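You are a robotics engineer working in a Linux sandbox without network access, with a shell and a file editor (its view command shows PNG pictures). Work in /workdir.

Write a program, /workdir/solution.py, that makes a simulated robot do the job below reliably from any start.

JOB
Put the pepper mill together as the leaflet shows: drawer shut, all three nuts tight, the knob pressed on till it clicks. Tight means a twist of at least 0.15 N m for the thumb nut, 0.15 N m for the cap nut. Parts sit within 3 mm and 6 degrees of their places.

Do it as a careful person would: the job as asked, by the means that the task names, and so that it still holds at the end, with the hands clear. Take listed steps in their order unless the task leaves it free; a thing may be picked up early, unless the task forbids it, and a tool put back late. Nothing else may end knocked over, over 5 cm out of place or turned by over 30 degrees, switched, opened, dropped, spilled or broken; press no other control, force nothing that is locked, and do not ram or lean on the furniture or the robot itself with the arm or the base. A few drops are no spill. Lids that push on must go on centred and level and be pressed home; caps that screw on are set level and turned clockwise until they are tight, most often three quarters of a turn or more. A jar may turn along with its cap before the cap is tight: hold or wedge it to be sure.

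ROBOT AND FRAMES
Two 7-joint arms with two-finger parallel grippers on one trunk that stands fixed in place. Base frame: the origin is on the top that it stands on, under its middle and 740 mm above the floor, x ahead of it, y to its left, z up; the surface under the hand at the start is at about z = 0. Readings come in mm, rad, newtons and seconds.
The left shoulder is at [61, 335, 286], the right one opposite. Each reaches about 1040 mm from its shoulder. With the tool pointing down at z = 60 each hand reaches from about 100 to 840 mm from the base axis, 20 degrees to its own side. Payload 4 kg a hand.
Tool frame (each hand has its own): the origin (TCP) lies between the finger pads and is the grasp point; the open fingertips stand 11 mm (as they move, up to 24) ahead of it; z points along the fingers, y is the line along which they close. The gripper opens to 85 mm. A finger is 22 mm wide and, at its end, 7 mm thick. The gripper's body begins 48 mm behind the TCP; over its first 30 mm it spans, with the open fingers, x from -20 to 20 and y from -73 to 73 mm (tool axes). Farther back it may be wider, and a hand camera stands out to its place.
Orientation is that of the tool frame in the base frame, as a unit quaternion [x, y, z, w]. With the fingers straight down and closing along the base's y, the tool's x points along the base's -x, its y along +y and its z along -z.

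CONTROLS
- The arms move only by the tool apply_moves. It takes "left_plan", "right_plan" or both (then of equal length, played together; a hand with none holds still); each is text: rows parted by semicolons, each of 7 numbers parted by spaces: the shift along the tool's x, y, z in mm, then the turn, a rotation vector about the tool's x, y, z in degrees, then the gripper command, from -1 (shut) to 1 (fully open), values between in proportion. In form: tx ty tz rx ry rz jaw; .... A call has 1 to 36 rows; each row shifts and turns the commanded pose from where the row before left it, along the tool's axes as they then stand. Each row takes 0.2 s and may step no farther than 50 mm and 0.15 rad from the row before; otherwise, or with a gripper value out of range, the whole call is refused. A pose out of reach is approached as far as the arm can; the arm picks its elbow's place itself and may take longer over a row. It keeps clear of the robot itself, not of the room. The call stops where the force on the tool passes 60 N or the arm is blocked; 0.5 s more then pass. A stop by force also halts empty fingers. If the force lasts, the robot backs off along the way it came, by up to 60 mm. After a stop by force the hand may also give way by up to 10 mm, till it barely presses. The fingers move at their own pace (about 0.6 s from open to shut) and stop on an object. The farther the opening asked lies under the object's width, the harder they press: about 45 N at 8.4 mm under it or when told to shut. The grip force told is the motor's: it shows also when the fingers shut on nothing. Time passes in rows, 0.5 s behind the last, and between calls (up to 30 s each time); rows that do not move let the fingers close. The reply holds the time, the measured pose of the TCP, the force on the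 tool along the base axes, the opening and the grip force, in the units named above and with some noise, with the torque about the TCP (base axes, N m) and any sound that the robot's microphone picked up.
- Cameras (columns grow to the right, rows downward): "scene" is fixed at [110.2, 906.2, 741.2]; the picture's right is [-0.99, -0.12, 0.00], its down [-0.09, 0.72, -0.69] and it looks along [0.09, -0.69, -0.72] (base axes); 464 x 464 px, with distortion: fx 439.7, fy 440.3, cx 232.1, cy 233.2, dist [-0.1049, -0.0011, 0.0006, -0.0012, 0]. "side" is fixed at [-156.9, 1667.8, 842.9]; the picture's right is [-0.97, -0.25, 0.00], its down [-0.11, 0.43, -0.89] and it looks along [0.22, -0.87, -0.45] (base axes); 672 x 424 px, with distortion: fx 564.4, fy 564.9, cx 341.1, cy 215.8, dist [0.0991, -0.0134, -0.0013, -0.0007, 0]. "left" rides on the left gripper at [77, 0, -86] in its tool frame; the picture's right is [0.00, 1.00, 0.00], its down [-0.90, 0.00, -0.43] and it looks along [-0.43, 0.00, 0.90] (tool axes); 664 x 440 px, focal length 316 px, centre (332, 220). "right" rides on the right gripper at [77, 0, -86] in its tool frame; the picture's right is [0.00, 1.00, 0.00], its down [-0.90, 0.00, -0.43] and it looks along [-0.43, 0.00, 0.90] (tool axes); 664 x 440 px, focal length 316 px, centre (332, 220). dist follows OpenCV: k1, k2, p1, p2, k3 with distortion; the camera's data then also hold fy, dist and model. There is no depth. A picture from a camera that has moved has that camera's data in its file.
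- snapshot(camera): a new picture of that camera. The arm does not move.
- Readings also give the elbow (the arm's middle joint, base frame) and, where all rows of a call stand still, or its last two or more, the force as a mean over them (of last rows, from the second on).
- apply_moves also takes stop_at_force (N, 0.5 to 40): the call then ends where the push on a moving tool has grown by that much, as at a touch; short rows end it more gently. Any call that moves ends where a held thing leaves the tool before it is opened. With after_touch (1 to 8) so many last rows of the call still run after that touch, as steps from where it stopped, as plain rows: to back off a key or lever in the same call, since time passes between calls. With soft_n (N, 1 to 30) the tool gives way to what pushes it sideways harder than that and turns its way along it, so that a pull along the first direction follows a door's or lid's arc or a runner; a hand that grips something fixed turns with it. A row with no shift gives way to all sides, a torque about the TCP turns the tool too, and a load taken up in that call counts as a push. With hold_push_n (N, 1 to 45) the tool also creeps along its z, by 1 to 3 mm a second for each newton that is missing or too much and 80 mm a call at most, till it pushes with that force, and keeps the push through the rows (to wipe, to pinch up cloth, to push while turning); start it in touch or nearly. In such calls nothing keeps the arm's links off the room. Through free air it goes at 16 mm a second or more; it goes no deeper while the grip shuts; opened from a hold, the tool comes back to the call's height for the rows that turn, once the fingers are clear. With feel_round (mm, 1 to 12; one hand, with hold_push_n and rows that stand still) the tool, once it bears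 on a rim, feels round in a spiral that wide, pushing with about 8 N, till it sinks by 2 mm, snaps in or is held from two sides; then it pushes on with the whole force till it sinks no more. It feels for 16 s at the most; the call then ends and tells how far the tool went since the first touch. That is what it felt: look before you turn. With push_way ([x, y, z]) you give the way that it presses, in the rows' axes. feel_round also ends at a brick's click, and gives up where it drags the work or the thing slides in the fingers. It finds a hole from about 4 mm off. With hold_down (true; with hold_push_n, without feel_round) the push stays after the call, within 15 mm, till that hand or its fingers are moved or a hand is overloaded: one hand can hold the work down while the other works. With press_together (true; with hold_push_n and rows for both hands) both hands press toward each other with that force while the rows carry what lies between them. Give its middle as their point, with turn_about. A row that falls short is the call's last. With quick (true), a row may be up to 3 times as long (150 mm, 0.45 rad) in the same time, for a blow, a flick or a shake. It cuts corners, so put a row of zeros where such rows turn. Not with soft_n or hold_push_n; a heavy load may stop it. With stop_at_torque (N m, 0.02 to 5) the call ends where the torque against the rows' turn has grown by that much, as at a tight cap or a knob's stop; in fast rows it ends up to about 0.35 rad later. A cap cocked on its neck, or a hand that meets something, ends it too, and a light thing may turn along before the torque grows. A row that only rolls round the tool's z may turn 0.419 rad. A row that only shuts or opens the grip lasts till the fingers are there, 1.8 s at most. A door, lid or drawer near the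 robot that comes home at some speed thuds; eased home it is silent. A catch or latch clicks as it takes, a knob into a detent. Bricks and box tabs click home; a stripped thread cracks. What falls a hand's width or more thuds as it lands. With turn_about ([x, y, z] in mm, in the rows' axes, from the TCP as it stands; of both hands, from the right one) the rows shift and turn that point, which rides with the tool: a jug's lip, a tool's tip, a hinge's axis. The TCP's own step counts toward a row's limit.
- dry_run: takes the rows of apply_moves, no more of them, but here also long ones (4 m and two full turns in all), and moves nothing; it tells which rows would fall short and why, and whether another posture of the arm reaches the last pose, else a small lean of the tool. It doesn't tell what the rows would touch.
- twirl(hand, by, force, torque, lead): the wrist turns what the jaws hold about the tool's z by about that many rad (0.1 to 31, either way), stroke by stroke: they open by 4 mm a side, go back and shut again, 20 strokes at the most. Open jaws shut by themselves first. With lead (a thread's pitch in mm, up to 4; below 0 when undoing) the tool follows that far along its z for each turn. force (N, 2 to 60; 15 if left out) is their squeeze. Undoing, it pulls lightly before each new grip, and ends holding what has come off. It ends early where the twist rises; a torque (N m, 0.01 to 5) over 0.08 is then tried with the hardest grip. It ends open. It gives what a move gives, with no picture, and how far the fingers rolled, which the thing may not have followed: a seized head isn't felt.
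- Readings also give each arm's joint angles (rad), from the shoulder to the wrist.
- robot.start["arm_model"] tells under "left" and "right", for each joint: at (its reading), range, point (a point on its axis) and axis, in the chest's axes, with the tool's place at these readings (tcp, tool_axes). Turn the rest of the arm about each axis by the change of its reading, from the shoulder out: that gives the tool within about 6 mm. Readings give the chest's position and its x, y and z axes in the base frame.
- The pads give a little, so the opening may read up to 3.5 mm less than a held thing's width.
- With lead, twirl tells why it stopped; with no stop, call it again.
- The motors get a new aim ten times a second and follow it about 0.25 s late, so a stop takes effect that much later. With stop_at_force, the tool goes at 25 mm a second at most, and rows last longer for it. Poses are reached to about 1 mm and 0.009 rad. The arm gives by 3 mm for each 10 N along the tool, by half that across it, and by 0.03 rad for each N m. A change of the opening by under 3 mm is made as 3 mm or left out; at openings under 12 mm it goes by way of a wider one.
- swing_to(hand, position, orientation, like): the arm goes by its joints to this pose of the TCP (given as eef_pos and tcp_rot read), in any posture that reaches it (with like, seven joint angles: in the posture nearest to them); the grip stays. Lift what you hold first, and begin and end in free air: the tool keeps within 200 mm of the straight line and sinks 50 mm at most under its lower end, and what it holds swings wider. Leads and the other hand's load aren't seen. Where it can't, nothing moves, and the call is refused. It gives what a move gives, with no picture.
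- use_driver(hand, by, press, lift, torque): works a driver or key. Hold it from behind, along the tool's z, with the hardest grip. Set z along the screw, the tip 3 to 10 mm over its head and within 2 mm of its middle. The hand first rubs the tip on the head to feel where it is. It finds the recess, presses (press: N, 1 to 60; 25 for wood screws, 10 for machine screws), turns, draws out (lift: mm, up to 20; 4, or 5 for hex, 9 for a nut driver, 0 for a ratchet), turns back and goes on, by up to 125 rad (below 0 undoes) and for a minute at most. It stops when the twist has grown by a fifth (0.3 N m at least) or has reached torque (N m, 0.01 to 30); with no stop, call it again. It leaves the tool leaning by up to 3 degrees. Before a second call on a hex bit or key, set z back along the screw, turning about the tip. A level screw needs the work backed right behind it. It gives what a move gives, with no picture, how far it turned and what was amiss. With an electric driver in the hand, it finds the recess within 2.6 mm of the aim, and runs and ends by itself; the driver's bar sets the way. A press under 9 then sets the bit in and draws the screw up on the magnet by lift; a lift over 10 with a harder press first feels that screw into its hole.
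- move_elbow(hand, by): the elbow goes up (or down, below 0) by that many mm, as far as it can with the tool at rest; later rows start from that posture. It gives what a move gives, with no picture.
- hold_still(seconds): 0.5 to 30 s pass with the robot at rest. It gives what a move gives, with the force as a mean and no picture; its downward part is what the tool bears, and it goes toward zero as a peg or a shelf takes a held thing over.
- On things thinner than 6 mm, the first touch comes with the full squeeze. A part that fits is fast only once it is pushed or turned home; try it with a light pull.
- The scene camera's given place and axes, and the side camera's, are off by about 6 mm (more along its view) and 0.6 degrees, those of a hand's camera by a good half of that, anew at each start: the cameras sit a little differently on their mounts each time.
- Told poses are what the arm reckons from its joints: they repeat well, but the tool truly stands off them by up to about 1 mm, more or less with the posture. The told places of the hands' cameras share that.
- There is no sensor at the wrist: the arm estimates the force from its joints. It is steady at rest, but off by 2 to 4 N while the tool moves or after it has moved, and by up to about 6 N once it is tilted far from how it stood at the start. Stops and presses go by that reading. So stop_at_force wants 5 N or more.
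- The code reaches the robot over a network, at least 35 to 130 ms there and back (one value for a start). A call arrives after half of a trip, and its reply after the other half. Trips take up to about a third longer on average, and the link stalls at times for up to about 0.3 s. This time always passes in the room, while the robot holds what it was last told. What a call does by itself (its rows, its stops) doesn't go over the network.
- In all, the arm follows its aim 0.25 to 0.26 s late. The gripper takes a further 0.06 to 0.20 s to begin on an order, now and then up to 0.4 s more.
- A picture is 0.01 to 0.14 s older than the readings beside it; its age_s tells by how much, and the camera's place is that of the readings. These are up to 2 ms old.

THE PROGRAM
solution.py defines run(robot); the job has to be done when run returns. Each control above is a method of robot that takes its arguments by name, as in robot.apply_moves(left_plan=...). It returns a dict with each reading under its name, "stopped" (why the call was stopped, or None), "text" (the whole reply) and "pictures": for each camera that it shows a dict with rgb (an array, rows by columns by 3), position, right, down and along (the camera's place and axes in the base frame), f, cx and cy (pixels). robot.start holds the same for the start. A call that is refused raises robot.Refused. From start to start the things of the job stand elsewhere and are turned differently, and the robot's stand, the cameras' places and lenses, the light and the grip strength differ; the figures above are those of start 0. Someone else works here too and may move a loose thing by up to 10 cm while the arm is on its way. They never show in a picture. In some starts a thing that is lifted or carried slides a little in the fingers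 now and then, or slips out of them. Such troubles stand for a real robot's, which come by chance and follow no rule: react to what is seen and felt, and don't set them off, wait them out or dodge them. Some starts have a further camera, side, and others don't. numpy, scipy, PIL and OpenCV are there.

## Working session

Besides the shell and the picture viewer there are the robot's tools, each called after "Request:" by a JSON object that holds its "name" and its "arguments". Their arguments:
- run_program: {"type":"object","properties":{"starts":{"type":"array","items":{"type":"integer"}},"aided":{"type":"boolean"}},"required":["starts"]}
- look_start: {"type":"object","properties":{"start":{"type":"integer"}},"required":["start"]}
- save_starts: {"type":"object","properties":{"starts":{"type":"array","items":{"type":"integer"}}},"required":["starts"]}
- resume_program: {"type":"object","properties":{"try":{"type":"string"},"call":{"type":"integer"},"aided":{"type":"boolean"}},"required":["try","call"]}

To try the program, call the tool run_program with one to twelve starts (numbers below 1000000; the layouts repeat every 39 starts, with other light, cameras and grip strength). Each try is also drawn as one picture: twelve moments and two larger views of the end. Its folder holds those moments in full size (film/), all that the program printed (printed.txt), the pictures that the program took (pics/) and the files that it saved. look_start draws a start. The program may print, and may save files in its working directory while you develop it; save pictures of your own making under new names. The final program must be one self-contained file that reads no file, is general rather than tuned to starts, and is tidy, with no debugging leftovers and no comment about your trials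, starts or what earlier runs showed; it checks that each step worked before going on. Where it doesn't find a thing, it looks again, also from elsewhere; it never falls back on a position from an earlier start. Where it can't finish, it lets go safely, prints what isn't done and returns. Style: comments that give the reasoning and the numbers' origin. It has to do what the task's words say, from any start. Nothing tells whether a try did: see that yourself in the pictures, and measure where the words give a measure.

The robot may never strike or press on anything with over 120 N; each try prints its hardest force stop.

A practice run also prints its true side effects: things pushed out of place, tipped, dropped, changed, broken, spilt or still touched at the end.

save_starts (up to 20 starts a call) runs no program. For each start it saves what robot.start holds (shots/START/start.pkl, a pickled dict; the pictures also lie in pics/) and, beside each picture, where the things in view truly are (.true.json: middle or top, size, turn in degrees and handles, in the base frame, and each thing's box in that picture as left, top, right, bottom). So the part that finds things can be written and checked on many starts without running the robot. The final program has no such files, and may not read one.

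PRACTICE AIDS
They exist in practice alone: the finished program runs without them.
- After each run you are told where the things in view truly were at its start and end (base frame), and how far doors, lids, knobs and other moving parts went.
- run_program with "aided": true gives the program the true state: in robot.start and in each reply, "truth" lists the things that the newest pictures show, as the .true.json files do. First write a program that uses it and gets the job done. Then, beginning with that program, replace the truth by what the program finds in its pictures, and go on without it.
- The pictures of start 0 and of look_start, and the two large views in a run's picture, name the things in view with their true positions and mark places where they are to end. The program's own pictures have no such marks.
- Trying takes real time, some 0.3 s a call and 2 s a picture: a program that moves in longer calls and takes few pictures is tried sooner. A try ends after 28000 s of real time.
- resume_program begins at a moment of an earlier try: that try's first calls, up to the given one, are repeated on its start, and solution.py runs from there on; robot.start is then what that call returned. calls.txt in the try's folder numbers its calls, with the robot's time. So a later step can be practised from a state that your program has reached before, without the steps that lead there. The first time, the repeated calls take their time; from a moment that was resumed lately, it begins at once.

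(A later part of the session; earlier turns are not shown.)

```bash
cd /workdir && cat src/00_head.py src/10_shape.py src/15_parts.py
```

```text
import copy
import heapq
import itertools
from collections import namedtuple
from contextlib import contextmanager, suppress

import cv2
import numpy as np
from scipy import ndimage
from scipy.spatial.distance import cdist
from scipy.spatial.transform import Rotation

HANDS = ("left", "right")
X, Y, Z = np.eye(3)


# ----------------------------------------------------------------------------
# Poses: 4 x 4 matrices, in mm and (where given as numbers) degrees
# ----------------------------------------------------------------------------

def pose(place=(0, 0, 0), axes=np.eye(3)):
    T = np.eye(4)
    T[:3, :3], T[:3, 3] = axes, place
    return T


def shift(x=0.0, y=0.0, z=0.0):
    return pose((x, y, z))


def turn(axis, degrees):
    return pose(axes=Rotation.from_rotvec(np.radians(degrees) * np.asarray(axis)).as_matrix())


def nudge(step):
    """The pose of a small step: three mm and a rotation vector in rad."""
    return pose(step[:3], Rotation.from_rotvec(step[3:]).as_matrix())


def step_of(T):
    return np.r_[T[:3, 3], Rotation.from_matrix(T[:3, :3]).as_rotvec()]


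def inv(T):
    return pose(-T[:3, :3].T @ T[:3, 3], T[:3, :3].T)


def carry(T, points):
    return np.asarray(points, float) @ T[:3, :3].T + T[:3, 3]


def norm(v):
    return np.sqrt(np.square(v).sum(-1))


def unit(v):
    v = np.asarray(v, float)
    return v / np.maximum(norm(v), 1e-9)[..., None]


def heading(v):
    return np.degrees(np.arctan2(v[1], v[0]))


def wrap(degrees, period=360.0):
    return (degrees + period / 2) % period - period / 2


def lean(T):
    """Degrees between a pose's z and straight up."""
    return np.degrees(np.arccos(np.clip(T[2, 2], -1, 1)))


def standing(x, y, yaw=0.0, z=0.0):
    return shift(x, y, z) @ turn(Z, yaw)


def yaw_of(T):
    return heading(T[:3, 0])


def tool_down(place, yaw, tilt=0.0):
    """Fingers down, the camera's side of the hand toward the heading yaw; a tilt swings them that way."""
    return pose(place) @ turn(Z, yaw) @ turn(X, 180) @ turn(Y, tilt)


# ----------------------------------------------------------------------------
# Shapes: what the pictures are compared with
# ----------------------------------------------------------------------------

class Piece:
    """A profile of (r, z) corners swept round a rectangle of half sizes a, b.

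    With a = b = 0 that is a turned part, with a thin profile a box. The
    profile runs outward along the bottom, up the outside and back in.
    """
    CELL = 0.1  # mm: the raster of the profile, for the inside test

    def __init__(self, profile, a=0.0, b=0.0, at=np.eye(4), hole=False):
        self.profile, self.half = np.array(profile, float), np.array([a, b])
        self.at, self.back, self.hole = at, inv(at), hole
        self.low = np.array([0.0, self.profile[:, 1].min() - self.CELL])
        cells = np.round((self.profile - self.low) / self.CELL).astype(np.int32)
        self.raster = np.zeros(cells.max(0)[::-1] + 2, np.uint8)
        cv2.fillPoly(self.raster, [cells], 1)

    def inside(self, points):
        p = carry(self.back, points)
        r = norm(np.maximum(np.abs(p[..., :2]) - self.half, 0))
        rows, cols = self.raster.shape
        row = np.clip((p[..., 2] - self.low[1]) / self.CELL + 0.5, 0, rows - 1).astype(int)
        return self.raster[row, np.minimum(r / self.CELL + 0.5, cols - 1).astype(int)] > 0

    def outline(self, count):
        """Points of the rectangle, the outward way at each, and that of the facet after it."""
        if self.half.any():
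            per = 2 if self.profile[:, 0].max() < 0.1 else 5
            angles = np.concatenate([np.linspace(k, k + 1, per) for k in range(4)]) * np.pi / 2
            base = np.repeat([[1, 1], [-1, 1], [-1, -1], [1, -1]], per, 0) * self.half
        else:
            angles = np.arange(count) * 2 * np.pi / count
            base = np.zeros((count, 2))
        between = (angles + np.r_[angles[1:], 2 * np.pi]) / 2
        ways = [np.c_[np.cos(a), np.sin(a), 0 * a] for a in (angles, between)]
        return np.c_[base, 0 * angles], ways[0], ways[1]

    def corners(self, count=12):
        base, out, _ = self.outline(count)
        return carry(self.at, [base + r * out + z * Z for r, z in self.profile])

    def edges(self, spacing):
        """Samples of all facet edges: point, direction and the normals on both sides."""
        count = 4 * int(np.clip(self.profile[:, 0].max() * np.pi / 2 / spacing, 6, 16))
        base, out, facet = self.outline(count)
        rings = [base + r * out + z * Z for r, z in self.profile]
        run = unit(np.roll(self.profile, -1, 0) - self.profile)
        normals = [dz * facet - dr * Z for dr, dz in run]
        lines = []
        for i, (r, _) in enumerate(self.profile):
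            ring, above = rings[i], rings[(i + 1) % len(rings)]
            if r > 0:
                lines += zip(ring, np.roll(ring, -1, 0), normals[i - 1], normals[i])
            if abs(run[i, 1]) > 0.01 and max(r, self.profile[(i + 1) % len(rings), 0]) > 0:
                every = 2 if len(ring) == 8 else 1  # a box's corner is one sharp edge
                lines += list(zip(ring, above, np.roll(normals[i], every, 0), normals[i]))[every - 1::every]
        samples, owed = [], 0.0
        for p, q, n1, n2 in lines:
            owed += norm(q - p) / spacing
            n = max(round(owed), 0)
            owed -= n
            samples += [(p + (q - p) * (k + 0.5) / n, unit(q - p), n1, n2) for k in range(n)]
        samples = np.array(samples) @ self.at[:3, :3].T
        samples[:, 0] += self.at[:3, 3]
        return samples


def box(x0, x1, y0, y1, z0, z1, r=0.0, hole=False):
    """A box, its edges rounded by r."""
    if r:
        arc = [(r * np.sin(a) + 0.01, r - r * np.cos(a)) for a in np.radians([0, 30, 60, 90])]
    else:
        arc = [(0.01, 0)]
    profile = [(0, z0)] + [(d, z0 + h) for d, h in arc] + [(d, z1 - h) for d, h in arc[::-1]] + [(0, z1)]
    return Piece(profile, (x1 - x0) / 2 - r, (y1 - y0) / 2 - r, shift((x0 + x1) / 2, (y0 + y1) / 2), hole)


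def rod(r, z0, z1, x=0.0, hole=False):
    return Piece([(0, z0), (r, z0), (r, z1), (0, z1)], at=shift(x), hole=hole)


class Shape:
    """Pieces joined, with holes taken out; z = 0 is where it stands."""

    def __init__(self, pieces, spacing=1.5):
        self.solids = [p for p in pieces if not p.hole]
        self.holes = [p for p in pieces if p.hole]
        # Neighbouring rings of corners span convex slabs, which together give its silhouette.
        self.slabs = [np.r_[a, b] for rings in (p.corners() for p in self.solids) for a, b in zip(rings, rings[1:])
                      if norm((a - b).mean(0)) > 0.5]
        self.hull = np.concatenate([p.corners().reshape(-1, 3) for p in self.solids])
        self.low, self.high = self.hull.min(0), self.hull.max(0)
        self.middle = (self.low + self.high) / 2
        cells = self.low + (self.high - self.low) * (np.indices((24, 24, 24)).reshape(3, -1).T + 0.5) / 24
        self.bulk = cells[self.inside(cells)].mean(0)
        self.radius = norm(self.hull - self.bulk).max()
        kept = []
        for piece in pieces:
            samples = piece.edges(spacing)
            within = samples[:, 0] - 0.25 * (samples[:, 2] + samples[:, 3])
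            covered = np.zeros(len(samples), bool)
            for other in self.solids if piece.hole else pieces:
                if other is not piece:
                    covered |= other.inside(within)
            samples = samples[covered == piece.hole]
            sharp = (samples[:, 2] * samples[:, 3]).sum(1) < 0.6
            kept.append((samples, sharp, np.full(len(samples), piece.hole)))
        self.samples, self.sharp, self.of_hole = (np.concatenate(c) for c in zip(*kept))
        points = self.samples[:, 0]
        self.sparse = points[np.unique(np.round(points / 14), axis=0, return_index=True)[1]]

    def inside(self, points):
        found = np.any([p.inside(points) for p in self.solids], 0)
        for hole in self.holes:
            found &= ~hole.inside(points)
        return found

    def hides(self, points, eye):
        """Whether the shape stands between each point and the eye (all in its own frame)."""
        way = unit(eye - points) + 1e-9
        t0, t1 = (self.low - points) / way, (self.high - points) / way
        near = np.maximum(np.minimum(t0, t1).max(1), 1.0)
        far = np.minimum(np.maximum(t0, t1).min(1), norm(eye - points))
        hidden = far > near
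        t = near[hidden, None] + (far - near)[hidden, None] * np.linspace(0.01, 0.99, 24) ** 1.5
        hidden[hidden] = self.inside(points[hidden, None] + t[..., None] * way[hidden, None]).any(1)
        return hidden

    def seen_edges(self, eye):
        """Points and directions of the outline and the sharp edges that show from the eye."""
        point, along, n1, n2 = self.samples.transpose(1, 0, 2)
        front1, front2 = ((eye - point) * n1).sum(1) > 0, ((eye - point) * n2).sum(1) > 0
        shown = np.where(self.of_hole, self.sharp, (front1 != front2) | (self.sharp & front1))
        shown[shown] = ~self.hides((point + 0.15 * (n1 + n2))[shown], eye)
        return point[shown], along[shown]


# ----------------------------------------------------------------------------
# The mill: its parts as measured in close pictures, their places as the leaflet shows them
# ----------------------------------------------------------------------------

POST_X, POST_TOP = 46.0, 121.0   # the two threaded posts, in the case's frame
SHAFT_FOOT, SHAFT_TOP = 56.0, 147.0
SQUARE_FOOT, SQUARE_TOP = 127.0, 136.0  # the shaft's 7 mm square, which takes the crank
CRANK_REACH = 68.0               # from the square hole to the knob's pin
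RUN_DOWN = 6.0                   # a nut rests this high on its thread's first turn; the pitch is 1 mm


def case_shape():
    posts = [Piece([(0, 70), (6.9, 70), (6.9, 73.2), (2.9, 73.2), (2.9, 119.5), (1.8, POST_TOP), (0, POST_TOP)],
                   at=shift(x)) for x in (-POST_X, POST_X)]
    seat = Piece([(0, 51.7), (15.9, 51.7), (15.9, 57.8), (20.9, 57.8), (20.9, 70), (0, 70)], hole=True)
    return Shape([box(-62, 62, -62, 62, 0, 10, 2), box(-55, -43, -55, 55, 10, 52), box(43, 55, -55, 55, 10, 52),
                  box(-44, 44, 43, 55, 10, 52), box(-59, 59, -59, 59, 52, 70),
                  seat, rod(23.7, 69.6, 70, hole=True)] + posts, 2.5)


def drawer_shape():
    wall = [(0, 0), (3.4, 0), (4.8, 0.6), (5.4, 2), (5.4, 33.2), (5.1, 34.2), (4.4, 34.9), (3.4, 35.2), (2, 35.2),
            (1, 34.9), (0.3, 34.2), (0.11, 33.2), (0.11, 4), (0, 4)]
    knob = [(0, 42), (4.2, 42), (4.2, 51), (8.6, 51), (8.6, 60.5), (7.1, 62), (0, 62)]
    return Shape([Piece(wall, 36.6, 42.7, shift(0, 13.9)), box(-49, 49, -42, -34.2, 0, 39.6, 2),
                  Piece(knob, at=shift(z=21) @ turn(X, 90))], 2.5)


def shaft_shape():
    """The square is drawn round: it is too small and shiny to be seen, and is felt for instead."""
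    return turned((0, 0), (12.5, 0), (13.5, 1), (13.5, 6), (6, 22.5), (5, 25), (5, 71), (4, 71), (4, 80),
                  (2.9, 80), (2.9, 90), (2, 91), (0, 91))


def bridge_shape():
    return Shape([box(-57, 57, -11, 11, 0, 10), rod(5.65, 0, 10, hole=True),
                  rod(3.7, 0, 10, POST_X, hole=True), rod(3.7, 0, 10, -POST_X, hole=True)])


def crank_shape():
    pin = Piece([(0, 9), (2.9, 9), (2.9, 23.2), (2.3, 24), (0, 24)], at=shift(CRANK_REACH))
    return Shape([box(-11, 11, -11, 11, 0, 9), box(10, CRANK_REACH, -6.8, 6.8, 0, 8.9), rod(9.9, 0, 9, CRANK_REACH),
                  pin, box(-3.9, 3.9, -3.9, 3.9, 0, 9, hole=True)], 1.2)


def turned(*profile):
    return Shape([Piece(profile)], 1.2 if max(profile)[0] < 15 else 1.8)


# A place for the fingers: the middle of where they touch, the width there, and the line along which
# they close (None: any line across a turned part).
Hold = namedtuple("Hold", "point width across", defaults=[None])

# A way to lie on the table after a fall: tipped about an own axis by so many degrees. Turned back
# by the second angle and let go, the part comes to stand, or at least to lie on its side.
Rest = namedtuple("Rest", "axis tipped back")
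UPRIGHT, ON_SIDE, ON_HEAD = Rest(Y, 0, 0), Rest(Y, 90, 90), Rest(Y, 180, 90)


class Part:
    """One loose part: what it is like, where it belongs and where it was last seen."""

    def __init__(self, name, shape, colour, symmetry, goal, holds, tips, ledges=(), rests=()):
        self.name, self.shape, self.rests = name, shape, [UPRIGHT, *rests]
        self.colour, self.fill = colour  # the colour's name, and the share of its outline that shows in it
        self.symmetry = symmetry  # degrees after which it looks the same again; 0 if it is round
        self.goal = goal          # its final pose in the case's frame
        self.holds = holds        # it is fitted by the first, from above
        self.tips = tips          # the fingertips then end at this height on it, clear of what lies under it
        self.ledges = ledges      # heights of its foot at which it may catch on its way down
        self.pose = None          # where it was last seen
        self.found = False        # whether it is taken to be there still
        self.seen_from = np.inf   # mm from which that was; a nearer picture tells it better
        self.unsure = name == "case"  # how it lies, or which way it faces, is yet to be settled by close looks
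        self.margin = 0.5         # mm that a hand taking it keeps from other things; more once it has met one
        self.wound = 0.0          # rad by which a nut has been turned down
        self.seat = None          # once it is on the mill, its pose in the case's frame
        self.done = False         # home, and for a nut tight

    def rest_in(self, T):
        """The way of lying that is nearest to a pose."""
        if self.symmetry == 360:
            return min(self.rests, key=lambda rest: lean(T @ turn(rest.axis, -rest.tipped)))
        return min(self.rests, key=lambda rest: abs(lean(T) - rest.tipped))


def mill_parts():
    """The parts by name, in the leaflet's order."""
    ring = turned((14.3, 0), (19.5, 0), (19.9, 1), (19.9, 19), (19.4, 22), (16.7, 22), (14.3, 8.8))
    hopper = turned((20.7, 0), (24.5, 0), (24.5, 11), (34, 27.6), (35.3, 28), (35.7, 28.8), (35.5, 29.4),
                    (35.1, 29.8), (34.5, 30), (33.7, 29.6), (33.3, 28.8), (20.7, 11.6))
    thumb = turned((3.1, 0), (7.5, 0), (7.5, 3), (10.85, 4.3), (10.85, 13), (9.95, 14), (3.1, 14))
    spacer = turned((5.2, 0), (8.9, 0), (8.9, 17), (5.2, 17))
    cap = turned((3.3, 0), (8.1, 0), (10.8, 2.8), (10.8, 12.5), (8.4, 17), (4, 18.7), (0, 19), (0, 13), (3.3, 13))
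    knob = turned((4.3, 0), (7.8, 0), (7.8, 4.4), (12.85, 11.7), (12.85, 22.9), (10.1, 26.5), (4.8, 30), (0, 30),
                  (0, 16), (4.3, 16))
    on_shaft = (SHAFT_TOP, SQUARE_TOP, SQUARE_FOOT)
    parts = [
        # The case is held with one finger in the burr's seat and one outside its top, or by a post.
        Part("case", case_shape(), ("warm", 0.7), 360, np.eye(4),
             [Hold((0, y, 65), 41.8, Y) for y in (38.1, -38.1)] + [Hold((x, 0, 88), 6, X) for x in (46, -46)], 60),
        Part("drawer", drawer_shape(), ("warm", 0.92), 360, shift(0, -20.8, 10),
             [Hold((0, -57.5, 21), 17.2, X)] + [Hold((x, 5, 22), 5.4, X) for x in (39.3, -39.3)]
             + [Hold((x, 10, 17.6), 35.2, Z) for x in (36, -36)] + [Hold((0, -57.5, 21), 17.2, Z)],
             14, [], [Rest(Y, 85, 85), Rest(-Y, 85, 85)]),
        Part("ring burr", ring, ("steel", 0.45), 0, shift(z=58), [Hold((0, 0, 11), 40)], 12, [70],
             [ON_SIDE, ON_HEAD]),
        Part("shaft", shaft_shape(), ("steel", 0.65), 0, shift(z=SHAFT_FOOT), [Hold((0, 0, 48), 10)], 54, [80, 66],
             [Rest(Y, 97, 97)]),
        Part("hopper", hopper, ("brass", 0.6), 0, shift(z=70), [Hold((0, 0, 28.5), 72), Hold((0, 0, 4), 49)], 21,
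             [80], [Rest(Y, 66, 66), Rest(Y, 180, 114)]),
        Part("bridge", bridge_shape(), ("black", 0.95), 180, shift(z=100),
             [Hold((x, 0, 6), 22, Y) for x in (0, 45, -45)] + [Hold((20, 0, 5), 10, Z)],
             2, [*on_shaft, POST_TOP], [Rest(X, 90, 45)]),
        *(Part(f"thumb nut {k}", thumb, ("brass", 0.9), 0, shift(x, 0, 110), [Hold((0, 0, 9), 21.8)], 4.5,
               [POST_TOP], [Rest(Y, 53, 53), ON_SIDE, ON_HEAD]) for k, x in ((1, POST_X), (2, -POST_X))),
        Part("spacer", spacer, ("blue", 0.6), 0, shift(z=110), [Hold((0, 0, 8.5), 17.8)], 3, on_shaft, [ON_SIDE]),
        Part("crank", crank_shape(), ("red", 0.9), 360, shift(z=SQUARE_FOOT),
             [Hold((0, 0, 5), 22, Y), Hold((35, 0, 5), 14, Y), Hold((35, 0, 4.5), 9, Z), Hold((CRANK_REACH, 0, 17), 6)],
             1.8, on_shaft[:2],
             [Rest(axis, tipped, tipped - 45) for axis in (X, -X) for tipped in (90, 117)] + [Rest(Y, 169, 98)]),
        Part("cap nut", cap, ("black", 0.95), 0, shift(z=138), [Hold((0, 0, 8), 21.8)], 4, [SHAFT_TOP],
             [Rest(Y, 46, 46), ON_SIDE, Rest(Y, 118, 28), Rest(Y, 162, 72), ON_HEAD]),
        Part("knob", knob, ("wood", 0.9), 0, shift(CRANK_REACH, 0, SQUARE_TOP), [Hold((0, 0, 17), 26)], 9, [151],
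             [Rest(Y, 66, 66), ON_SIDE, Rest(Y, 135, 45), ON_HEAD]),
    ]
    return {part.name: part for part in parts}
```

```bash
cd /workdir && cat src/20_view.py src/30_arm.py
```

```text
# ----------------------------------------------------------------------------
# Pictures of the hands' cameras, and fitting shapes to their edges
# ----------------------------------------------------------------------------

# The camera in the tool frame as the robot tells it: right, down, along.
MOUNT = pose((76.9, 0.0, -85.9), np.array([Y, unit((-0.903, 0, -0.43)), unit((-0.43, 0, 0.903))]).T)
FOCAL, CENTRE, FRAME = 316.4, np.array([332.0, 220.0]), np.array([664, 440])


def tip_ahead(opening):
    """How far the fingertips stand ahead of the TCP: 11 mm open, 24 mm shut, on a 57 mm link."""
    return 24.3 - 57.15 + np.sqrt(57.15 ** 2 - (opening / 2 - 5.3) ** 2)


def project(points):
    """Pixels of points that are given in the camera's frame."""
    return CENTRE - 0.5 + FOCAL * points[..., :2] / np.maximum(points[..., 2:], 1.0)


def paint(mask, bodies, M, corner=0.0, zoom=1.0):
    """Fills the outlines of convex bodies, which M brings into the camera's frame; the mask may be a cut-out."""
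    for body in bodies:
        points = carry(M, body)
        pixels = np.clip((project(points[points[:, 2] > 5]) - corner) * zoom, -3000, 3000)
        if len(pixels) > 2:
            cv2.fillConvexPoly(mask, cv2.convexHull((pixels * 8).astype(np.int32)), 1, shift=3)
    return mask


def sample(image, pixels):
    return cv2.remap(image, pixels.astype(np.float32), None, cv2.INTER_LINEAR, borderMode=cv2.BORDER_REPLICATE)


def block(xs, ys, zs):
    return np.array(list(itertools.product(xs, ys, zs)), float)


def gripper_mask(mount, opening):
    """Where a hand's own fingers, links and body lie in its picture, with about a mm to spare."""
    tip, half = tip_ahead(opening), opening / 2
    pad = np.r_[block((-12, 12), (half - 1, half + 9), (tip - 39, tip + 1)),
                block((-9, 9), (half + 17,), (tip - 39, tip - 16))]
    links = np.r_[block((-15, 15), (half + 3, half + 24), (tip - 37,)),
                  block((-21, 21), (half + 1, half + 36), (tip - 48,)),
                  block((-21, 21), (half / 2, 75), (-62,))]
    bodies = [body * (1, side, 1) for body in (pad, links, block((-38, 32), (0, 38), (-62, -66))) for side in (1, -1)]
    return paint(np.zeros(FRAME[::-1], np.uint8), bodies, inv(mount))


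class View:
    """One picture with the pose of the tool that took it."""

    def __init__(self, rgb, hand, tool, opening, mounts):
        # The tool's pose is that of the readings, which the moves go by; the picture's own is a mm off it.
        self.rgb, self.hand, self.tool, self.mounts = rgb, hand, tool, mounts
        self.smooth = cv2.GaussianBlur(rgb.astype(np.float32), (0, 0), 0.6)
        # Edges count against the light around them, to be as strong in shade; 20 keeps the grain of black down.
        self.light = np.exp(cv2.GaussianBlur(np.log(self.smooth + 20), (0, 0), 6))
        self.blind = gripper_mask(mounts[hand], opening)

    @property
    def camera(self):
        return self.tool @ self.mounts[self.hand]

    def pixels(self, points):
        return project(carry(inv(self.camera), points))

    def rays(self, pixels):
        flat = (np.asarray(pixels, float) - CENTRE + 0.5) / FOCAL
        return np.concatenate([flat, np.ones_like(flat[..., :1])], -1) @ self.camera[:3, :3].T

    def on_level(self, pixels, z):
        """Where the pixels' rays meet the level z; rays that rise end far away."""
        eye, rays = self.camera[:3, 3], self.rays(pixels)
        return eye + rays * ((z - eye[2]) / np.minimum(rays[..., 2:], -1e-3))

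    def shows(self, pixels):
        col, row = np.clip(np.round(pixels), 0, FRAME - 1).astype(int).T
        return ((pixels > 3) & (pixels < FRAME - 4)).all(-1) & (self.blind[row, col] == 0).T

    def light_at(self, points):
        return np.median(sample(self.smooth, self.pixels(points)[None])) + 6

    def steps(self, pixels, normals, reach):
        """Colour change per pixel along each normal, at half pixels out to the reach."""
        offsets = np.arange(-reach - 1, reach + 1.1, 0.5)
        line = pixels[:, None] + offsets[:, None] * normals[:, None]
        sideways = normals[:, None, ::-1] * (1, -1)
        values = sum(sample(self.smooth, line + k * sideways) for k in (-1, 0, 1)) / 3
        return offsets[1:-1], norm((values[:, 2:] - values[:, :-2]) / sample(self.light, line[:, 1:-1]))


class Outline:
    """A shape's edges as one view should show them, given the shape's pose and what may hide it."""

    def __init__(self, shape, T, view, others=(), only=None):
        self.view = view
        eye = view.camera[:3, 3]
        points, along = shape.seen_edges(carry(inv(T), eye))
        keep = view.shows(view.pixels(carry(T, points)))
        if only:
            keep &= only(points)
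        for other, place in others:
            keep &= ~other.hides(carry(inv(place) @ T, points), carry(inv(place), eye))
        self.points, self.along = points[keep], along[keep]

    def match(self, T, reach):
        """Pixels from each sample to the picture's edge, their weights, and how a step changes them."""
        M = inv(self.view.camera) @ T
        p = carry(M, self.points)
        pixels = project(p)
        normals = unit(project(p + 0.1 * self.along @ M[:3, :3].T) - pixels)[:, ::-1] * (1, -1)
        offsets, step = self.view.steps(pixels, normals, reach)
        mid, rows = step[:, 1:-1], np.arange(len(p))
        peaks = (mid >= step[:, :-2]) & (mid > step[:, 2:])
        k = (peaks * mid / (mid + 0.15) * np.exp(-(offsets[1:-1] / reach) ** 2)).argmax(1)
        a, b, c = step[rows, k], step[rows, k + 1], step[rows, k + 2]
        miss = offsets[k + 1] + np.clip(0.25 * (a - c) / np.minimum(a - 2 * b + c, -1e-6), -0.25, 0.25)
        # The table's grain makes steps of about 0.025; real edges are over 0.08.
        weight = peaks[rows, k] * np.clip((b - 0.025) / 0.06, 0, 1)
        pull = np.c_[normals, -(normals * p[:, :2]).sum(1) / p[:, 2]] * FOCAL / p[:, 2:]
        own = pull @ M[:3, :3]
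        return miss, weight, np.c_[own, np.cross(self.points, own)], -np.c_[pull, np.cross(p, pull)]


def robust_step(miss, weight, slope, stiff, gone, reach):
    """Least squares that heeds far edges less and less, held by springs to where the fit began."""
    step = np.zeros(len(stiff))
    for scale in (reach, reach / 2, reach / 4):
        w = weight / (1 + ((miss - slope @ step) / scale) ** 2)
        step = np.linalg.solve(slope.T * w @ slope + np.diag(stiff), slope.T @ (w * miss) - stiff * gone)
    return step


def fit(shape, T, views, freedom, reaches=(8, 5, 3, 2), others=(), only=None, axes=np.eye(3)):
    """Moves a shape till its edges lie on the pictures'.

    freedom: how far it is expected to be off along and about the axes (mm, degrees).
    Returns the pose and the share of its edges that were found within a pixel.
    """
    stiff = 1 / np.square(np.r_[freedom[:3], np.radians(freedom[3:])] + 1e-5)
    gone, share = np.zeros(6), 0.0
    for reach in reaches:
        outlines = [o for o in (Outline(shape, T, v, others, only) for v in views) if len(o.points) > 5]
        if not outlines:
            return T, 0.0
        for _ in range(2):
            miss, weight, slope, _ = (np.concatenate(c) for c in zip(*(o.match(T, reach) for o in outlines)))
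            share = float(np.mean(weight * (np.abs(miss) < 1.0)))
            to_own = np.kron(np.eye(2), T[:3, :3].T @ axes)
            step = robust_step(miss, weight, slope @ to_own, stiff, gone, reach)
            T, gone = T @ nudge(to_own @ step), gone + step
    return T, share


def fit_mount(shape, T, views, reaches=(10, 6, 4, 3, 2, 2)):
    """Fits a shape's pose and the camera's seat on the hand together, from views all round it."""
    hand, mounts = views[0].hand, views[0].mounts
    # The shape stands flat on the table; the camera is off by some 4 mm and 0.4 degrees.
    stiff = 1 / np.square([50, 50, 0.05, 0.001, 0.001, 1, 4, 4, 4, 0.007, 0.007, 0.007])
    first = T
    for reach in reaches:
        outlines = [o for o in (Outline(shape, T, v) for v in views) if len(o.points) > 5]
        for _ in range(2):
            found = [o.match(T, reach) for o in outlines]
            miss, weight, by_pose, by_mount = (np.concatenate(c) for c in zip(*found))
            gone = np.r_[step_of(inv(first) @ T), step_of(inv(MOUNT) @ mounts[hand])]
            step = robust_step(miss, weight, np.c_[by_pose, by_mount], stiff, gone, reach)
            T, mounts[hand] = T @ nudge(step[:6]), mounts[hand] @ nudge(step[6:])
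    return T, [float(np.mean(w * (np.abs(m) < 1.0))) for m, w, _, _ in found]


# ----------------------------------------------------------------------------
# The arms' kinematics, and the room that they must keep clear of
# ----------------------------------------------------------------------------

def gripper_balls(opening):
    """Rows of x, y, z, radius in the tool frame that cover fingers, links, body and camera."""
    tip, half = tip_ahead(opening), opening / 2
    finger = np.array([(x, half + y, tip, 0) for x in (-11, 0, 11) for y in (0, 7.5)]
                      + [(x, half + 6, tip - z, 6.5) for x in (-5, 5) for z in (12, 24)]
                      + [(0, half + 9, tip - 38, 15), (0, half + 12, tip - 56, 21), (0, 42 + 0.27 * half, -64, 22)]
                      + list(np.linspace((0, half + 24, tip - 46, 8), (0, 56 + 0.27 * half, -64, 8), 4)[:3]))
    body = [(0, 0, -96, 47), (0, 0, -130, 46), (0, 0, -165, 47), (45, 20, -160, 32), (45, -20, -160, 32),
            (83, 0, -97, 28)]
    return np.r_[finger, finger * (1, -1, 1, 1), body]


class Arm:
    """Forward and inverse kinematics, for many poses at once."""

    def __init__(self, model, chest):
        self.axes, self.points = unit(model["axis"]), np.array(model["point"]) + chest
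        self.tool = pose(np.array(model["tcp"]) + chest,
                         Rotation.from_matrix(np.transpose(model["tool_axes"])).as_matrix())
        # From here on the model is that of all joints at zero, the arm pointing straight up.
        self.points, self.axes, self.tool = (c[0] for c in self.chain(-np.array([model["at"]])))
        self.signs = np.sign(self.axes.sum(1))
        self.shoulder = np.r_[self.points[0, :2], self.points[1, 2]]
        self.upper, self.fore = self.points[3, 2] - self.points[1, 2], self.points[5, 2] - self.points[3, 2]
        self.hand = self.tool[2, 3] - self.points[5, 2]
        # Room to spare at each joint's ends, for the small corrections that follow a planned pose.
        self.limits = np.array(model["range"]) + np.outer([0.2, 0.2, 0.2, 0.03, 0.2, 0.04, 0.1], [1, -1])
        self.limits[3, 0] = 0.3

    def chain(self, Q):
        """Each joint's point and axis, and the tool's pose, for rows of joint angles."""
        R, t = np.tile(np.eye(3), (len(Q), 1, 1)), np.zeros((len(Q), 3))
        points, axes = [], []
        for axis, point, q in zip(self.axes, self.points, Q.T[..., None, None]):
            points.append(R @ point + t)
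            axes.append(R @ axis)
            K = np.cross(np.eye(3), axis)
            R = R @ (np.eye(3) + np.sin(q) * K + (1 - np.cos(q)) * (K @ K))
            t = points[-1] - R @ point
        moved = np.tile(np.eye(4), (len(Q), 1, 1))
        moved[:, :3, :3], moved[:, :3, 3] = R, t
        return np.stack(points, 1), np.stack(axes, 1), moved @ self.tool

    def solve(self, tools, spare=0.0):
        """Joint angles with the elbow straight up (joint 3 at zero), and which of them are usable."""
        tools = np.reshape(tools, (-1, 4, 4))
        place, R = tools[:, :3, 3], tools[:, :3, :3]
        wrist = place - self.hand * R[:, :, 2] - self.shoulder
        a, b = self.upper, self.fore
        d = np.clip(norm(wrist), a - b + 10, a + b - 1)
        Q = np.zeros((len(tools), 7))
        Q[:, 0] = np.arctan2(wrist[:, 1], wrist[:, 0])
        Q[:, 1] = np.arctan2(norm(wrist[:, :2]), wrist[:, 2]) - np.arccos((a * a + d * d - b * b) / (2 * a * d))
        Q[:, 3] = np.arccos((d * d - a * a - b * b) / (2 * a * b))
        forearm = Rotation.from_euler("ZY", np.c_[Q[:, 0], Q[:, 1] + Q[:, 3]])
        rest = forearm.inv().as_matrix() @ R @ self.tool[:3, :3].T
        # The wrist bends forward, unless the forearm would have to roll more than 2.5 rad for that.
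        Q[:, 4] = np.arctan2(rest[:, 1, 2], rest[:, 0, 2])
        Q[:, 4] -= np.pi * np.trunc(Q[:, 4] / 2.5)
        Q[:, 5] = np.arctan2(rest[:, 0, 2] * np.cos(Q[:, 4]) + rest[:, 1, 2] * np.sin(Q[:, 4]), rest[:, 2, 2])
        rest = Rotation.from_euler("ZY", Q[:, 4:6]).inv().as_matrix() @ rest
        Q[:, 6] = np.arctan2(rest[:, 1, 0], rest[:, 0, 0])
        Q *= self.signs
        for _ in range(3):  # Newton steps take up the links' small sideways offsets
            points, axes, now = self.chain(Q)
            twist = Rotation.from_matrix(R @ now[:, :3, :3].transpose(0, 2, 1)).as_rotvec()
            error = np.c_[place - now[:, :3, 3], 300 * twist]
            J = np.concatenate([np.cross(axes, now[:, None, :3, 3] - points), 300 * axes], 2)
            J[:, 2] = 0
            step = J @ np.linalg.solve(J.transpose(0, 2, 1) @ J + 20 * np.eye(6), error[..., None])
            Q += np.clip(step[..., 0], -0.2, 0.2)
        return Q, (norm(error) < 2) & ((Q - spare > self.limits[:, 0]) & (Q + spare < self.limits[:, 1])).all(1)

    def balls(self, Q, carried):
        """Centres and radii of balls that cover the arm's links, then those that ride on its tool."""
        points, _, tools = self.chain(Q)
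        links = [(1, 3, np.linspace(0.15, 1, 7), [50] * 6 + [62]), (3, 5, np.linspace(0.2, 1, 5), [45] * 4 + [55]),
                 (5, 6, np.array([0.35, 0.65]), [42] * 2)]
        centres = [points[:, None, i] + t[:, None] * (points[:, None, j] - points[:, None, i]) for i, j, t, _ in links]
        centres.append(carried[:, :3] @ tools[:, :3, :3].transpose(0, 2, 1) + tools[:, None, :3, 3])
        return np.concatenate(centres, 1), np.concatenate([link[3] for link in links] + [carried[:, 3]])


LINK_BALLS, UPPER_BALLS = 14, 9  # how many of Arm.balls cover the links, and those next to its own column


def from_box(points, low, high):
    over = np.maximum(low - points, points - high)
    return norm(np.maximum(over, 0)) + np.minimum(over.max(-1), 0)


def from_rod(points, a, b, radius):
    a, run = np.array(a, float), np.subtract(b, a)
    return norm(points - a - np.clip((points - a) @ run / (run @ run), 0, 1)[..., None] * run) - radius


def from_balls(points, centres, radii):
    """Distance from an arm's balls, in one posture or in several."""
    apart = cdist(points.reshape(-1, 3), centres.reshape(-1, 3)) - np.tile(radii, len(centres))
    return apart.min(1).reshape(points.shape[:-1])


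def from_mast(points):
    """Distance from the robot's mast: its foot, the plate on that, the leaning pole and the head."""
    return np.min([np.maximum(norm(points[..., :2]) - 53, points[..., 2] - 85),
                   from_box(points, np.array([-120, -38, 70]), np.array([82, 38, 116])),
                   from_rod(points, (-3, 0, 110), (-175, 0, 680), 28),
                   from_rod(points, (-175, 0, 700), (-150, 0, 860), 85)], 0)


# The leaflet leans on a stand. Its frame: the middle of its lower edge, x toward the wall behind it.
LEAFLET_HALF, LEAFLET_TOP, LEAFLET_DEEP = 210.0, np.array([152.0, 264.0]), 193.0


def from_leaflet(points, leaflet):
    """Distance from the leaflet with its stand, and from the wall that it stands before."""
    x, y, z = np.moveaxis(carry(inv(leaflet), points), -1, 0)
    run = unit(LEAFLET_TOP)
    wedge = np.max([run[0] * z - run[1] * x, np.abs(y) - LEAFLET_HALF, z - LEAFLET_TOP[1], -x], 0)
    return np.minimum(wedge, LEAFLET_DEEP + 25 - x)


def from_part(points, part):
    p = carry(inv(part.pose), points)
    shape = part.shape
    if part.name == "case":
        p[..., 0] = np.abs(p[..., 0])
        return np.min([from_box(p, shape.low, np.array([62, 62, 10])),
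                       from_box(p, np.array([-59, -59, 0]), np.array([59, 59, 70])),
                       from_rod(p, (POST_X, 0, 70), (POST_X, 0, POST_TOP - 3), 3)], 0)
    if part.name == "shaft":
        return np.minimum(from_rod(p, (0, 0, 10), (0, 0, 86), 5), norm(p - (0, 0, 8)) - 15)
    if part.symmetry == 0:
        return from_box(np.stack([norm(p[..., :2]), p[..., 2]], -1), shape.low[1:], shape.high[1:])
    return from_box(p, shape.low, shape.high)
```

```bash
cd /workdir && cat src/40_hand.py src/90_run.py
```

```text
# ----------------------------------------------------------------------------
# Moving the hands
# ----------------------------------------------------------------------------

class Trouble(Exception):
    """A step did not work as planned; it may be tried again."""


class Refusal(Trouble):
    """The robot would not make a move."""


class Stuck(Exception):
    """Trying again is of no use."""


class Room:
    """What is known of the table: the parts, the leaflet and both hands."""

    def __init__(self, robot):
        self.robot, self.readings = robot, robot.start
        self.parts, self.leaflet, self.berth = mill_parts(), None, None
        self.proven = []  # points where something has stood, so that there is table
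        self.chance, self.misses = np.random.default_rng(0), 0
        self.case = self.parts["case"]
        self.mounts = {name: MOUNT.copy() for name in HANDS}
        self.tables = {}  # the table's colour in each hand's camera
        self.heard = ""   # the sounds that the microphone has picked up
        self.hands = [Hand(self, name) for name in HANDS]

    def other(self, hand):
        return self.hands[hand is self.hands[0]]

    def resting(self, but=()):
        """The parts whose places are known and that are in no hand."""
        held = [hand.load for hand in self.hands]
        return [p for p in self.parts.values() if p.found and p not in held and p not in but]

    def fitted(self):
        return [p for p in self.parts.values() if p.seat is not None]

    def set_pose(self, part, T):
        """A part's pose is new. If it is the case, what is fitted has moved with it."""
        part.pose = T
        for fitted in self.fitted():
            fitted.pose = self.case.pose @ fitted.seat

    def set_seat(self, part, seat):
        part.seat, part.pose = seat, self.case.pose @ seat

    @contextmanager
    def supposing(self, poses):
        """For planning: the parts stand at these poses for a while (None: they are gone)."""
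        real = {part: (part.pose, part.found) for part in poses}
        try:
            for part, T in poses.items():
                part.pose, part.found = T, T is not None
            yield
        finally:
            for part in poses:
                part.pose, part.found = real[part]

    def whim(self, count):
        """Chance costs that grow with each miss, so that a step isn't tried the same way again."""
        return 2.0 * self.misses * self.chance.random(count)

    def from_fixed(self, points):
        gap = from_mast(points)
        return gap if self.leaflet is None else np.minimum(gap, from_leaflet(points, self.leaflet))

    def from_furniture(self, points):
        return np.min([self.from_fixed(points)] + [hand.from_column(points) for hand in self.hands], 0)

    def clearance(self, hand, Q, carried, but=(), under_way=False):
        """Least free mm round an arm and what rides on its tool, for each row of joint angles.

        Parts are known to a mm or two, the room and the robot's own shape only to about 10. At work the
        fingers may come close to the table, and the other arm is sent away; under way both count in full.
        """
        centres, radii = hand.arm.balls(Q, carried)
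        other, heights = self.other(hand), centres[..., 2]
        gap = np.minimum(self.from_fixed(centres), other.from_column(centres)) - 10
        gap[:, UPPER_BALLS:] = np.minimum(gap[:, UPPER_BALLS:], hand.from_column(centres[:, UPPER_BALLS:]) - 10)
        gap[:, :LINK_BALLS] -= 10  # the elbow strays a little from the planned posture
        if under_way:
            gap = np.min([gap, heights, from_balls(centres, *other.arm.balls(other.joints[None], other.carried()))], 0)
        gap[heights - radii < 0.5] = -99
        low = heights - radii < 200
        for part in self.resting(but):
            gap[low] = np.minimum(gap[low], from_part(centres[low], part) - 1)
        return (gap - radii).min(1)


def load_balls(part, held):
    """Points all over a part's outside, in the frame of the tool that holds it."""
    return np.c_[carry(held, part.shape.sparse), np.zeros(len(part.shape.sparse))]


class Hand:
    """One arm with its gripper and camera."""

    def __init__(self, room, name):
        self.room, self.name, start = room, name, room.robot.start
        self.arm = Arm(start["arm_model"][name], np.array(start["chest position"]))
        # Rows go on from the commanded pose. The joints stick within 0.7 mm of it, so
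        # correcting from the measured pose would only add that error a second time.
        self.aim = self.tool
        self.asked = 85.0      # the opening that the fingers are told
        self.load = None       # the part in the fingers
        self.held = None       # its pose in the tool frame
        self.gripped = 0.0     # the opening with which it was taken
        self.way_out = None    # the place in free air from which it went in among things
        self.parked = False    # high up, out of the other hand's way
        self.steadying = False  # it holds the work for the other hand
        self.calibrated = False

    def reading(self, what):
        return np.array(self.room.readings[f"{self.name}_{what}"], float)

    @property
    def tool(self):
        return pose(self.reading("eef_pos"), Rotation.from_quat(self.reading("tcp_rot")).as_matrix())

    @property
    def joints(self):
        return self.reading("joint angles")

    @property
    def opening(self):
        return float(self.reading("width"))

    def from_column(self, points):
        return from_rod(points, self.arm.shoulder * (1, 1, 0), self.arm.shoulder, 50)

    def carried(self):
        balls = gripper_balls(max(self.opening, self.asked))
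        return balls if self.load is None else np.r_[balls, load_balls(self.load, self.held)]

    def call(self, control, **arguments):
        try:
            self.room.readings = getattr(self.room.robot, control)(**arguments)
        except self.room.robot.Refused as refusal:
            raise Refusal(f"{control} was refused: {refusal}") from None
        self.room.heard += "".join(line for line in self.room.readings["text"].split("\n") if "heard" in line)
        return self.room.readings

    def check_load(self):
        if self.load is not None and self.opening < 0.6 * self.gripped:
            part, self.load = self.load, None
            part.pose, part.found, part.unsure = self.tool @ self.held, False, True
            raise Trouble(f"the {part.name} has slipped out of the {self.name} hand")

    def rows(self, steps, **options):
        """Plays steps (mm and rad in the tool's axes); the reply of the last call made."""
        jaw = np.clip(self.asked / 42.5 - 1, -1, 1)
        text = [" ".join(f"{v:.4f}" for v in (*s[:3], *np.degrees(s[3:]), jaw)) for s in steps]
        for first in range(0, len(text), 36):
            reply = self.call("apply_moves", **{f"{self.name}_plan": "; ".join(text[first:first + 36])}, **options)
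            if reply["stopped"]:
                break
        return reply

    def line(self, goal, pace=25.0, **options):
        """Straight to a pose at pace mm a row; whether it got there without a stop."""
        start, whole = self.aim, step_of(inv(self.aim) @ goal)
        count = int(max(norm(whole[:3]) / pace, norm(whole[3:]) / 0.1)) + 1
        steps = [np.r_[Rotation.from_rotvec(-whole[3:] * i / count).apply(whole[:3]), whole[3:]] / count
                 for i in range(count)]
        stopped = self.rows(steps, **options)["stopped"]
        self.aim = goal
        if stopped:  # the commanded pose stays on the line, as far along as the tool got
            way = whole * (1, 1, 1, 1e4, 1e4, 1e4)
            self.aim = start @ nudge(whole * (step_of(inv(start) @ self.tool) @ way) / (whole @ way + 1e-9))
        self.check_load()
        return not stopped

    def reach(self, goal, what):
        """Brings the open fingers round a thing, slowly enough to stop at a light touch."""
        if not self.line(goal, 4, stop_at_force=10):
            raise Trouble(f"the fingers met something on their way to {what}")

    def fingers(self, opening):
        opening = min(opening, 85.0)
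        if opening != self.asked:
            self.asked = opening
            self.rows([np.zeros(6)])

    def look(self, place=None):
        if place is not None and not np.allclose(place, self.aim, atol=0.01):
            self.line(place, 15)
        self.line(self.aim)  # a row at rest, as the picture is up to 0.14 s older than the readings
        picture = self.room.robot.snapshot(camera=self.name)["pictures"][self.name]
        return View(picture["rgb"], self.name, self.tool, self.opening, self.room.mounts)

    def effort(self, Q, start=None):
        """Seconds to get to each posture: a swing takes 2.9 s for each rad of the joint that goes farthest."""
        return 2.9 * np.abs(Q - (self.joints if start is None else start)).max(-1)

    def stations(self, start, goal, more):
        """Postures to go by: over both ends, drawn in toward the shoulder, and so many more at random."""
        ends = self.arm.chain(np.array([start, goal]))[2]
        above = [shift(z=z - T[2, 3]) @ T for T in ends for z in (160, 220, 300, 400) if z > T[2, 3] + 5]
        outs = [heading(T[:3, 3] - self.arm.hand * T[:3, 2] - self.arm.shoulder) for T in ends]
        drawn_in = [self.outward(out, radius, z) for out in outs for radius, z in ((270, 240), (250, 420), (420, 400))]
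        Q, usable = self.arm.solve(above + drawn_in)
        Q[len(above):, 6] = np.repeat(np.linspace(start[6], goal[6], 4)[1:3], 3)
        Q = np.r_[[start, goal], Q[usable]]
        chance = self.room.chance
        spread = chance.random((more, 1)) * (0.6, 0.5, 0, 0.5, 0.4, 0.4, 1.0)
        others = Q[chance.integers(np.resize([2, len(Q)], more))] + chance.normal(size=(more, 7)) * spread
        return np.r_[Q, np.clip(others, *self.arm.limits.T)]

    def route(self, goal, spare, more):
        """Postures that lead to the goal's, the joints moving evenly between them, with so many mm to spare."""
        nodes, carried = self.stations(self.joints, goal, more), self.carried()
        at_ends = self.room.clearance(self, nodes[:2], carried, under_way=True)

        def clear(Q):  # near an end that has less room, it is enough to be gaining some
            wanted = (at_ends - 1 + 50 * np.abs(Q[:, None] - nodes[:2])[..., :6].max(-1)).min(1)
            return self.room.clearance(self, Q, carried, under_way=True) > np.minimum(wanted, spare)

        queue, done = [(0.0, 0.0, [0])], set(np.flatnonzero(~clear(nodes)))
        while queue:
            _, spent, path = heapq.heappop(queue)
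            here, a, b = path[-1], nodes[path[-2:][0]], nodes[path[-1]]
            count = int(max(np.abs(b - a)[:6].max() / 0.025, abs(b[6] - a[6]) / 0.12)) + 2
            if here in done or not clear(np.linspace(a, b, count)).all():
                continue
            if here == 1:
                return nodes[path]
            done.add(here)
            for k in set(range(len(nodes))) - done:
                cost = spent + 0.8 + self.effort(nodes[k], b)
                heapq.heappush(queue, (cost + self.effort(goal, nodes[k]), cost, path + [k]))
        return None

    def swing(self, path):
        for a, b in zip(path, path[1:]):
            # Over 1.3 rad an arc would leave the 200 mm within which swing_to keeps to even joint moves.
            for q in np.linspace(a, b, int(max(np.abs(b - a)[:6].max() / 1.3, abs(b[6] - a[6]) / 2.8)) + 2)[1:]:
                T = self.arm.chain(q[None])[2][0]
                stopped = self.call("swing_to", hand=self.name, position=T[:3, 3].tolist(), like=q.tolist(),
                                    orientation=Rotation.from_matrix(T[:3, :3]).as_quat().tolist())["stopped"]
                self.aim, self.parked = self.tool if stopped else T, False
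                self.check_load()
                if stopped:
                    raise Trouble(f"the {self.name} hand was stopped on its way: {stopped}")

    def back_out(self):
        if self.way_out is not None and norm(self.way_out - self.aim[:3, 3]) > 4:
            self.line(pose(self.way_out, self.aim[:3, :3]))
        self.way_out = None

    def posture(self, goal):
        Q, usable = self.arm.solve(goal)
        if not usable[0]:
            raise Trouble(f"a pose is out of the {self.name} hand's reach")
        return Q[0]

    def travel(self, goal):
        """Through free air to a posture. Swings keep the planned postures; rows would not."""
        self.back_out()
        # The robot refuses ways that pass close by itself; a wider one may do.
        for spare, more in ((15, 0), (35, 120), (55, 160), (15, 160), (5, 160)):
            path = self.route(goal, spare, more)
            if path is not None:
                with suppress(Refusal):
                    return self.swing(path)
        raise Trouble(f"no clear way for the {self.name} hand")

    def rate(self, tools, carried, but=()):
        """Postures for poses of the tool, and their clearance: far below zero where out of reach."""
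        Q, usable = self.arm.solve(tools, spare=0.04)
        gaps = np.full(len(Q), -999.0)
        if usable.any():
            gaps[usable] = self.room.clearance(self, Q[usable], carried, but)
        return Q, gaps

    def outward(self, bearing, radius, z, tilt=0.0):
        """A pose of the tool on a bearing from its shoulder, with the camera outermost."""
        return tool_down(carry(standing(*self.arm.shoulder[:2], bearing), (radius, 0, z)), bearing, tilt)

    def park(self, work):
        """Goes high up, as far as need be from the postures in which the other arm is to work."""
        other, bearings = self.room.other(self), np.sign(self.arm.shoulder[1]) * np.arange(-45, 61, 15)
        Q, usable = self.arm.solve([self.outward(bearing, *place) for bearing in bearings
                                    for place in ((240, 420, 0), (190, 560, 20))])
        Q[:, 6] = np.clip(0, self.joints[6] - 1, self.joints[6] + 1)
        Q = np.r_[[self.joints], Q[usable & (self.room.clearance(self, Q, self.carried()) > 20)]]
        centres, radii = self.arm.balls(Q, self.carried())
        apart = (from_balls(centres, *other.arm.balls(work, other.carried())) - radii)[:, 5:].min(1)
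        # A working elbow strays by up to 200 mm. The upper arms' roots, which can't make way, are left out.
        costs = self.effort(Q) + np.maximum(240 - apart, 0) ** 2 / 600
        costs[0] += -15 if self.parked else 999
        if costs.argmin():
            self.travel(Q[costs.argmin()])
            self.parked = True

    def go(self, goal):
        """Travels to a pose, the other hand out of the way; what follows is undone by going back to that pose."""
        posture, other = self.posture(goal), self.room.other(self)
        self.back_out()
        if not other.steadying:
            other.park(np.linspace(self.joints, posture, 4))
        self.travel(posture)
        self.way_out = goal[:3, 3]


def attempt(room, step, *arguments, tries=10):
    """Runs a step. After a miss the hands set down what they hold, lost parts are sought, and it runs again."""
    for room.misses in range(tries):
        try:
            for hand in room.hands:
                if hand.load:
                    unload(room, hand)
            if room.leaflet is not None:
                locate(room)
            return step(room, *arguments)
        except Trouble as trouble:
            print(f"{step.__name__}: {trouble}")
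    raise Stuck(f"{tries} tries at {step.__name__} have failed")


def build(room):
    attempt(room, first_look, tries=2)
    # A hand that can't get all round the case where it first stands is calibrated once it has been moved.
    for step in (calibrate, make_room, calibrate, slide_drawer):
        attempt(room, step)
    for name in ("ring burr", "shaft", "hopper", "bridge"):
        attempt(room, stack, name)
    attempt(room, thumb_nuts)
    attempt(room, stack, "spacer")
    for step in (fit_crank, fit_cap, fit_knob, shut_drawer):
        attempt(room, step)


def run(robot):
    room = Room(robot)
    try:
        build(room)
    except Stuck as why:
        print(f"Stopping, as {why}. Not done:",
              ", ".join(p.name for p in room.parts.values() if not p.done and p is not room.case))
    for hand in room.hands:
        try:
            if hand.load:
                unload(room, hand)
            hand.park(room.other(hand).joints[None])
        except (Trouble, Stuck) as trouble:
            print(trouble)
```

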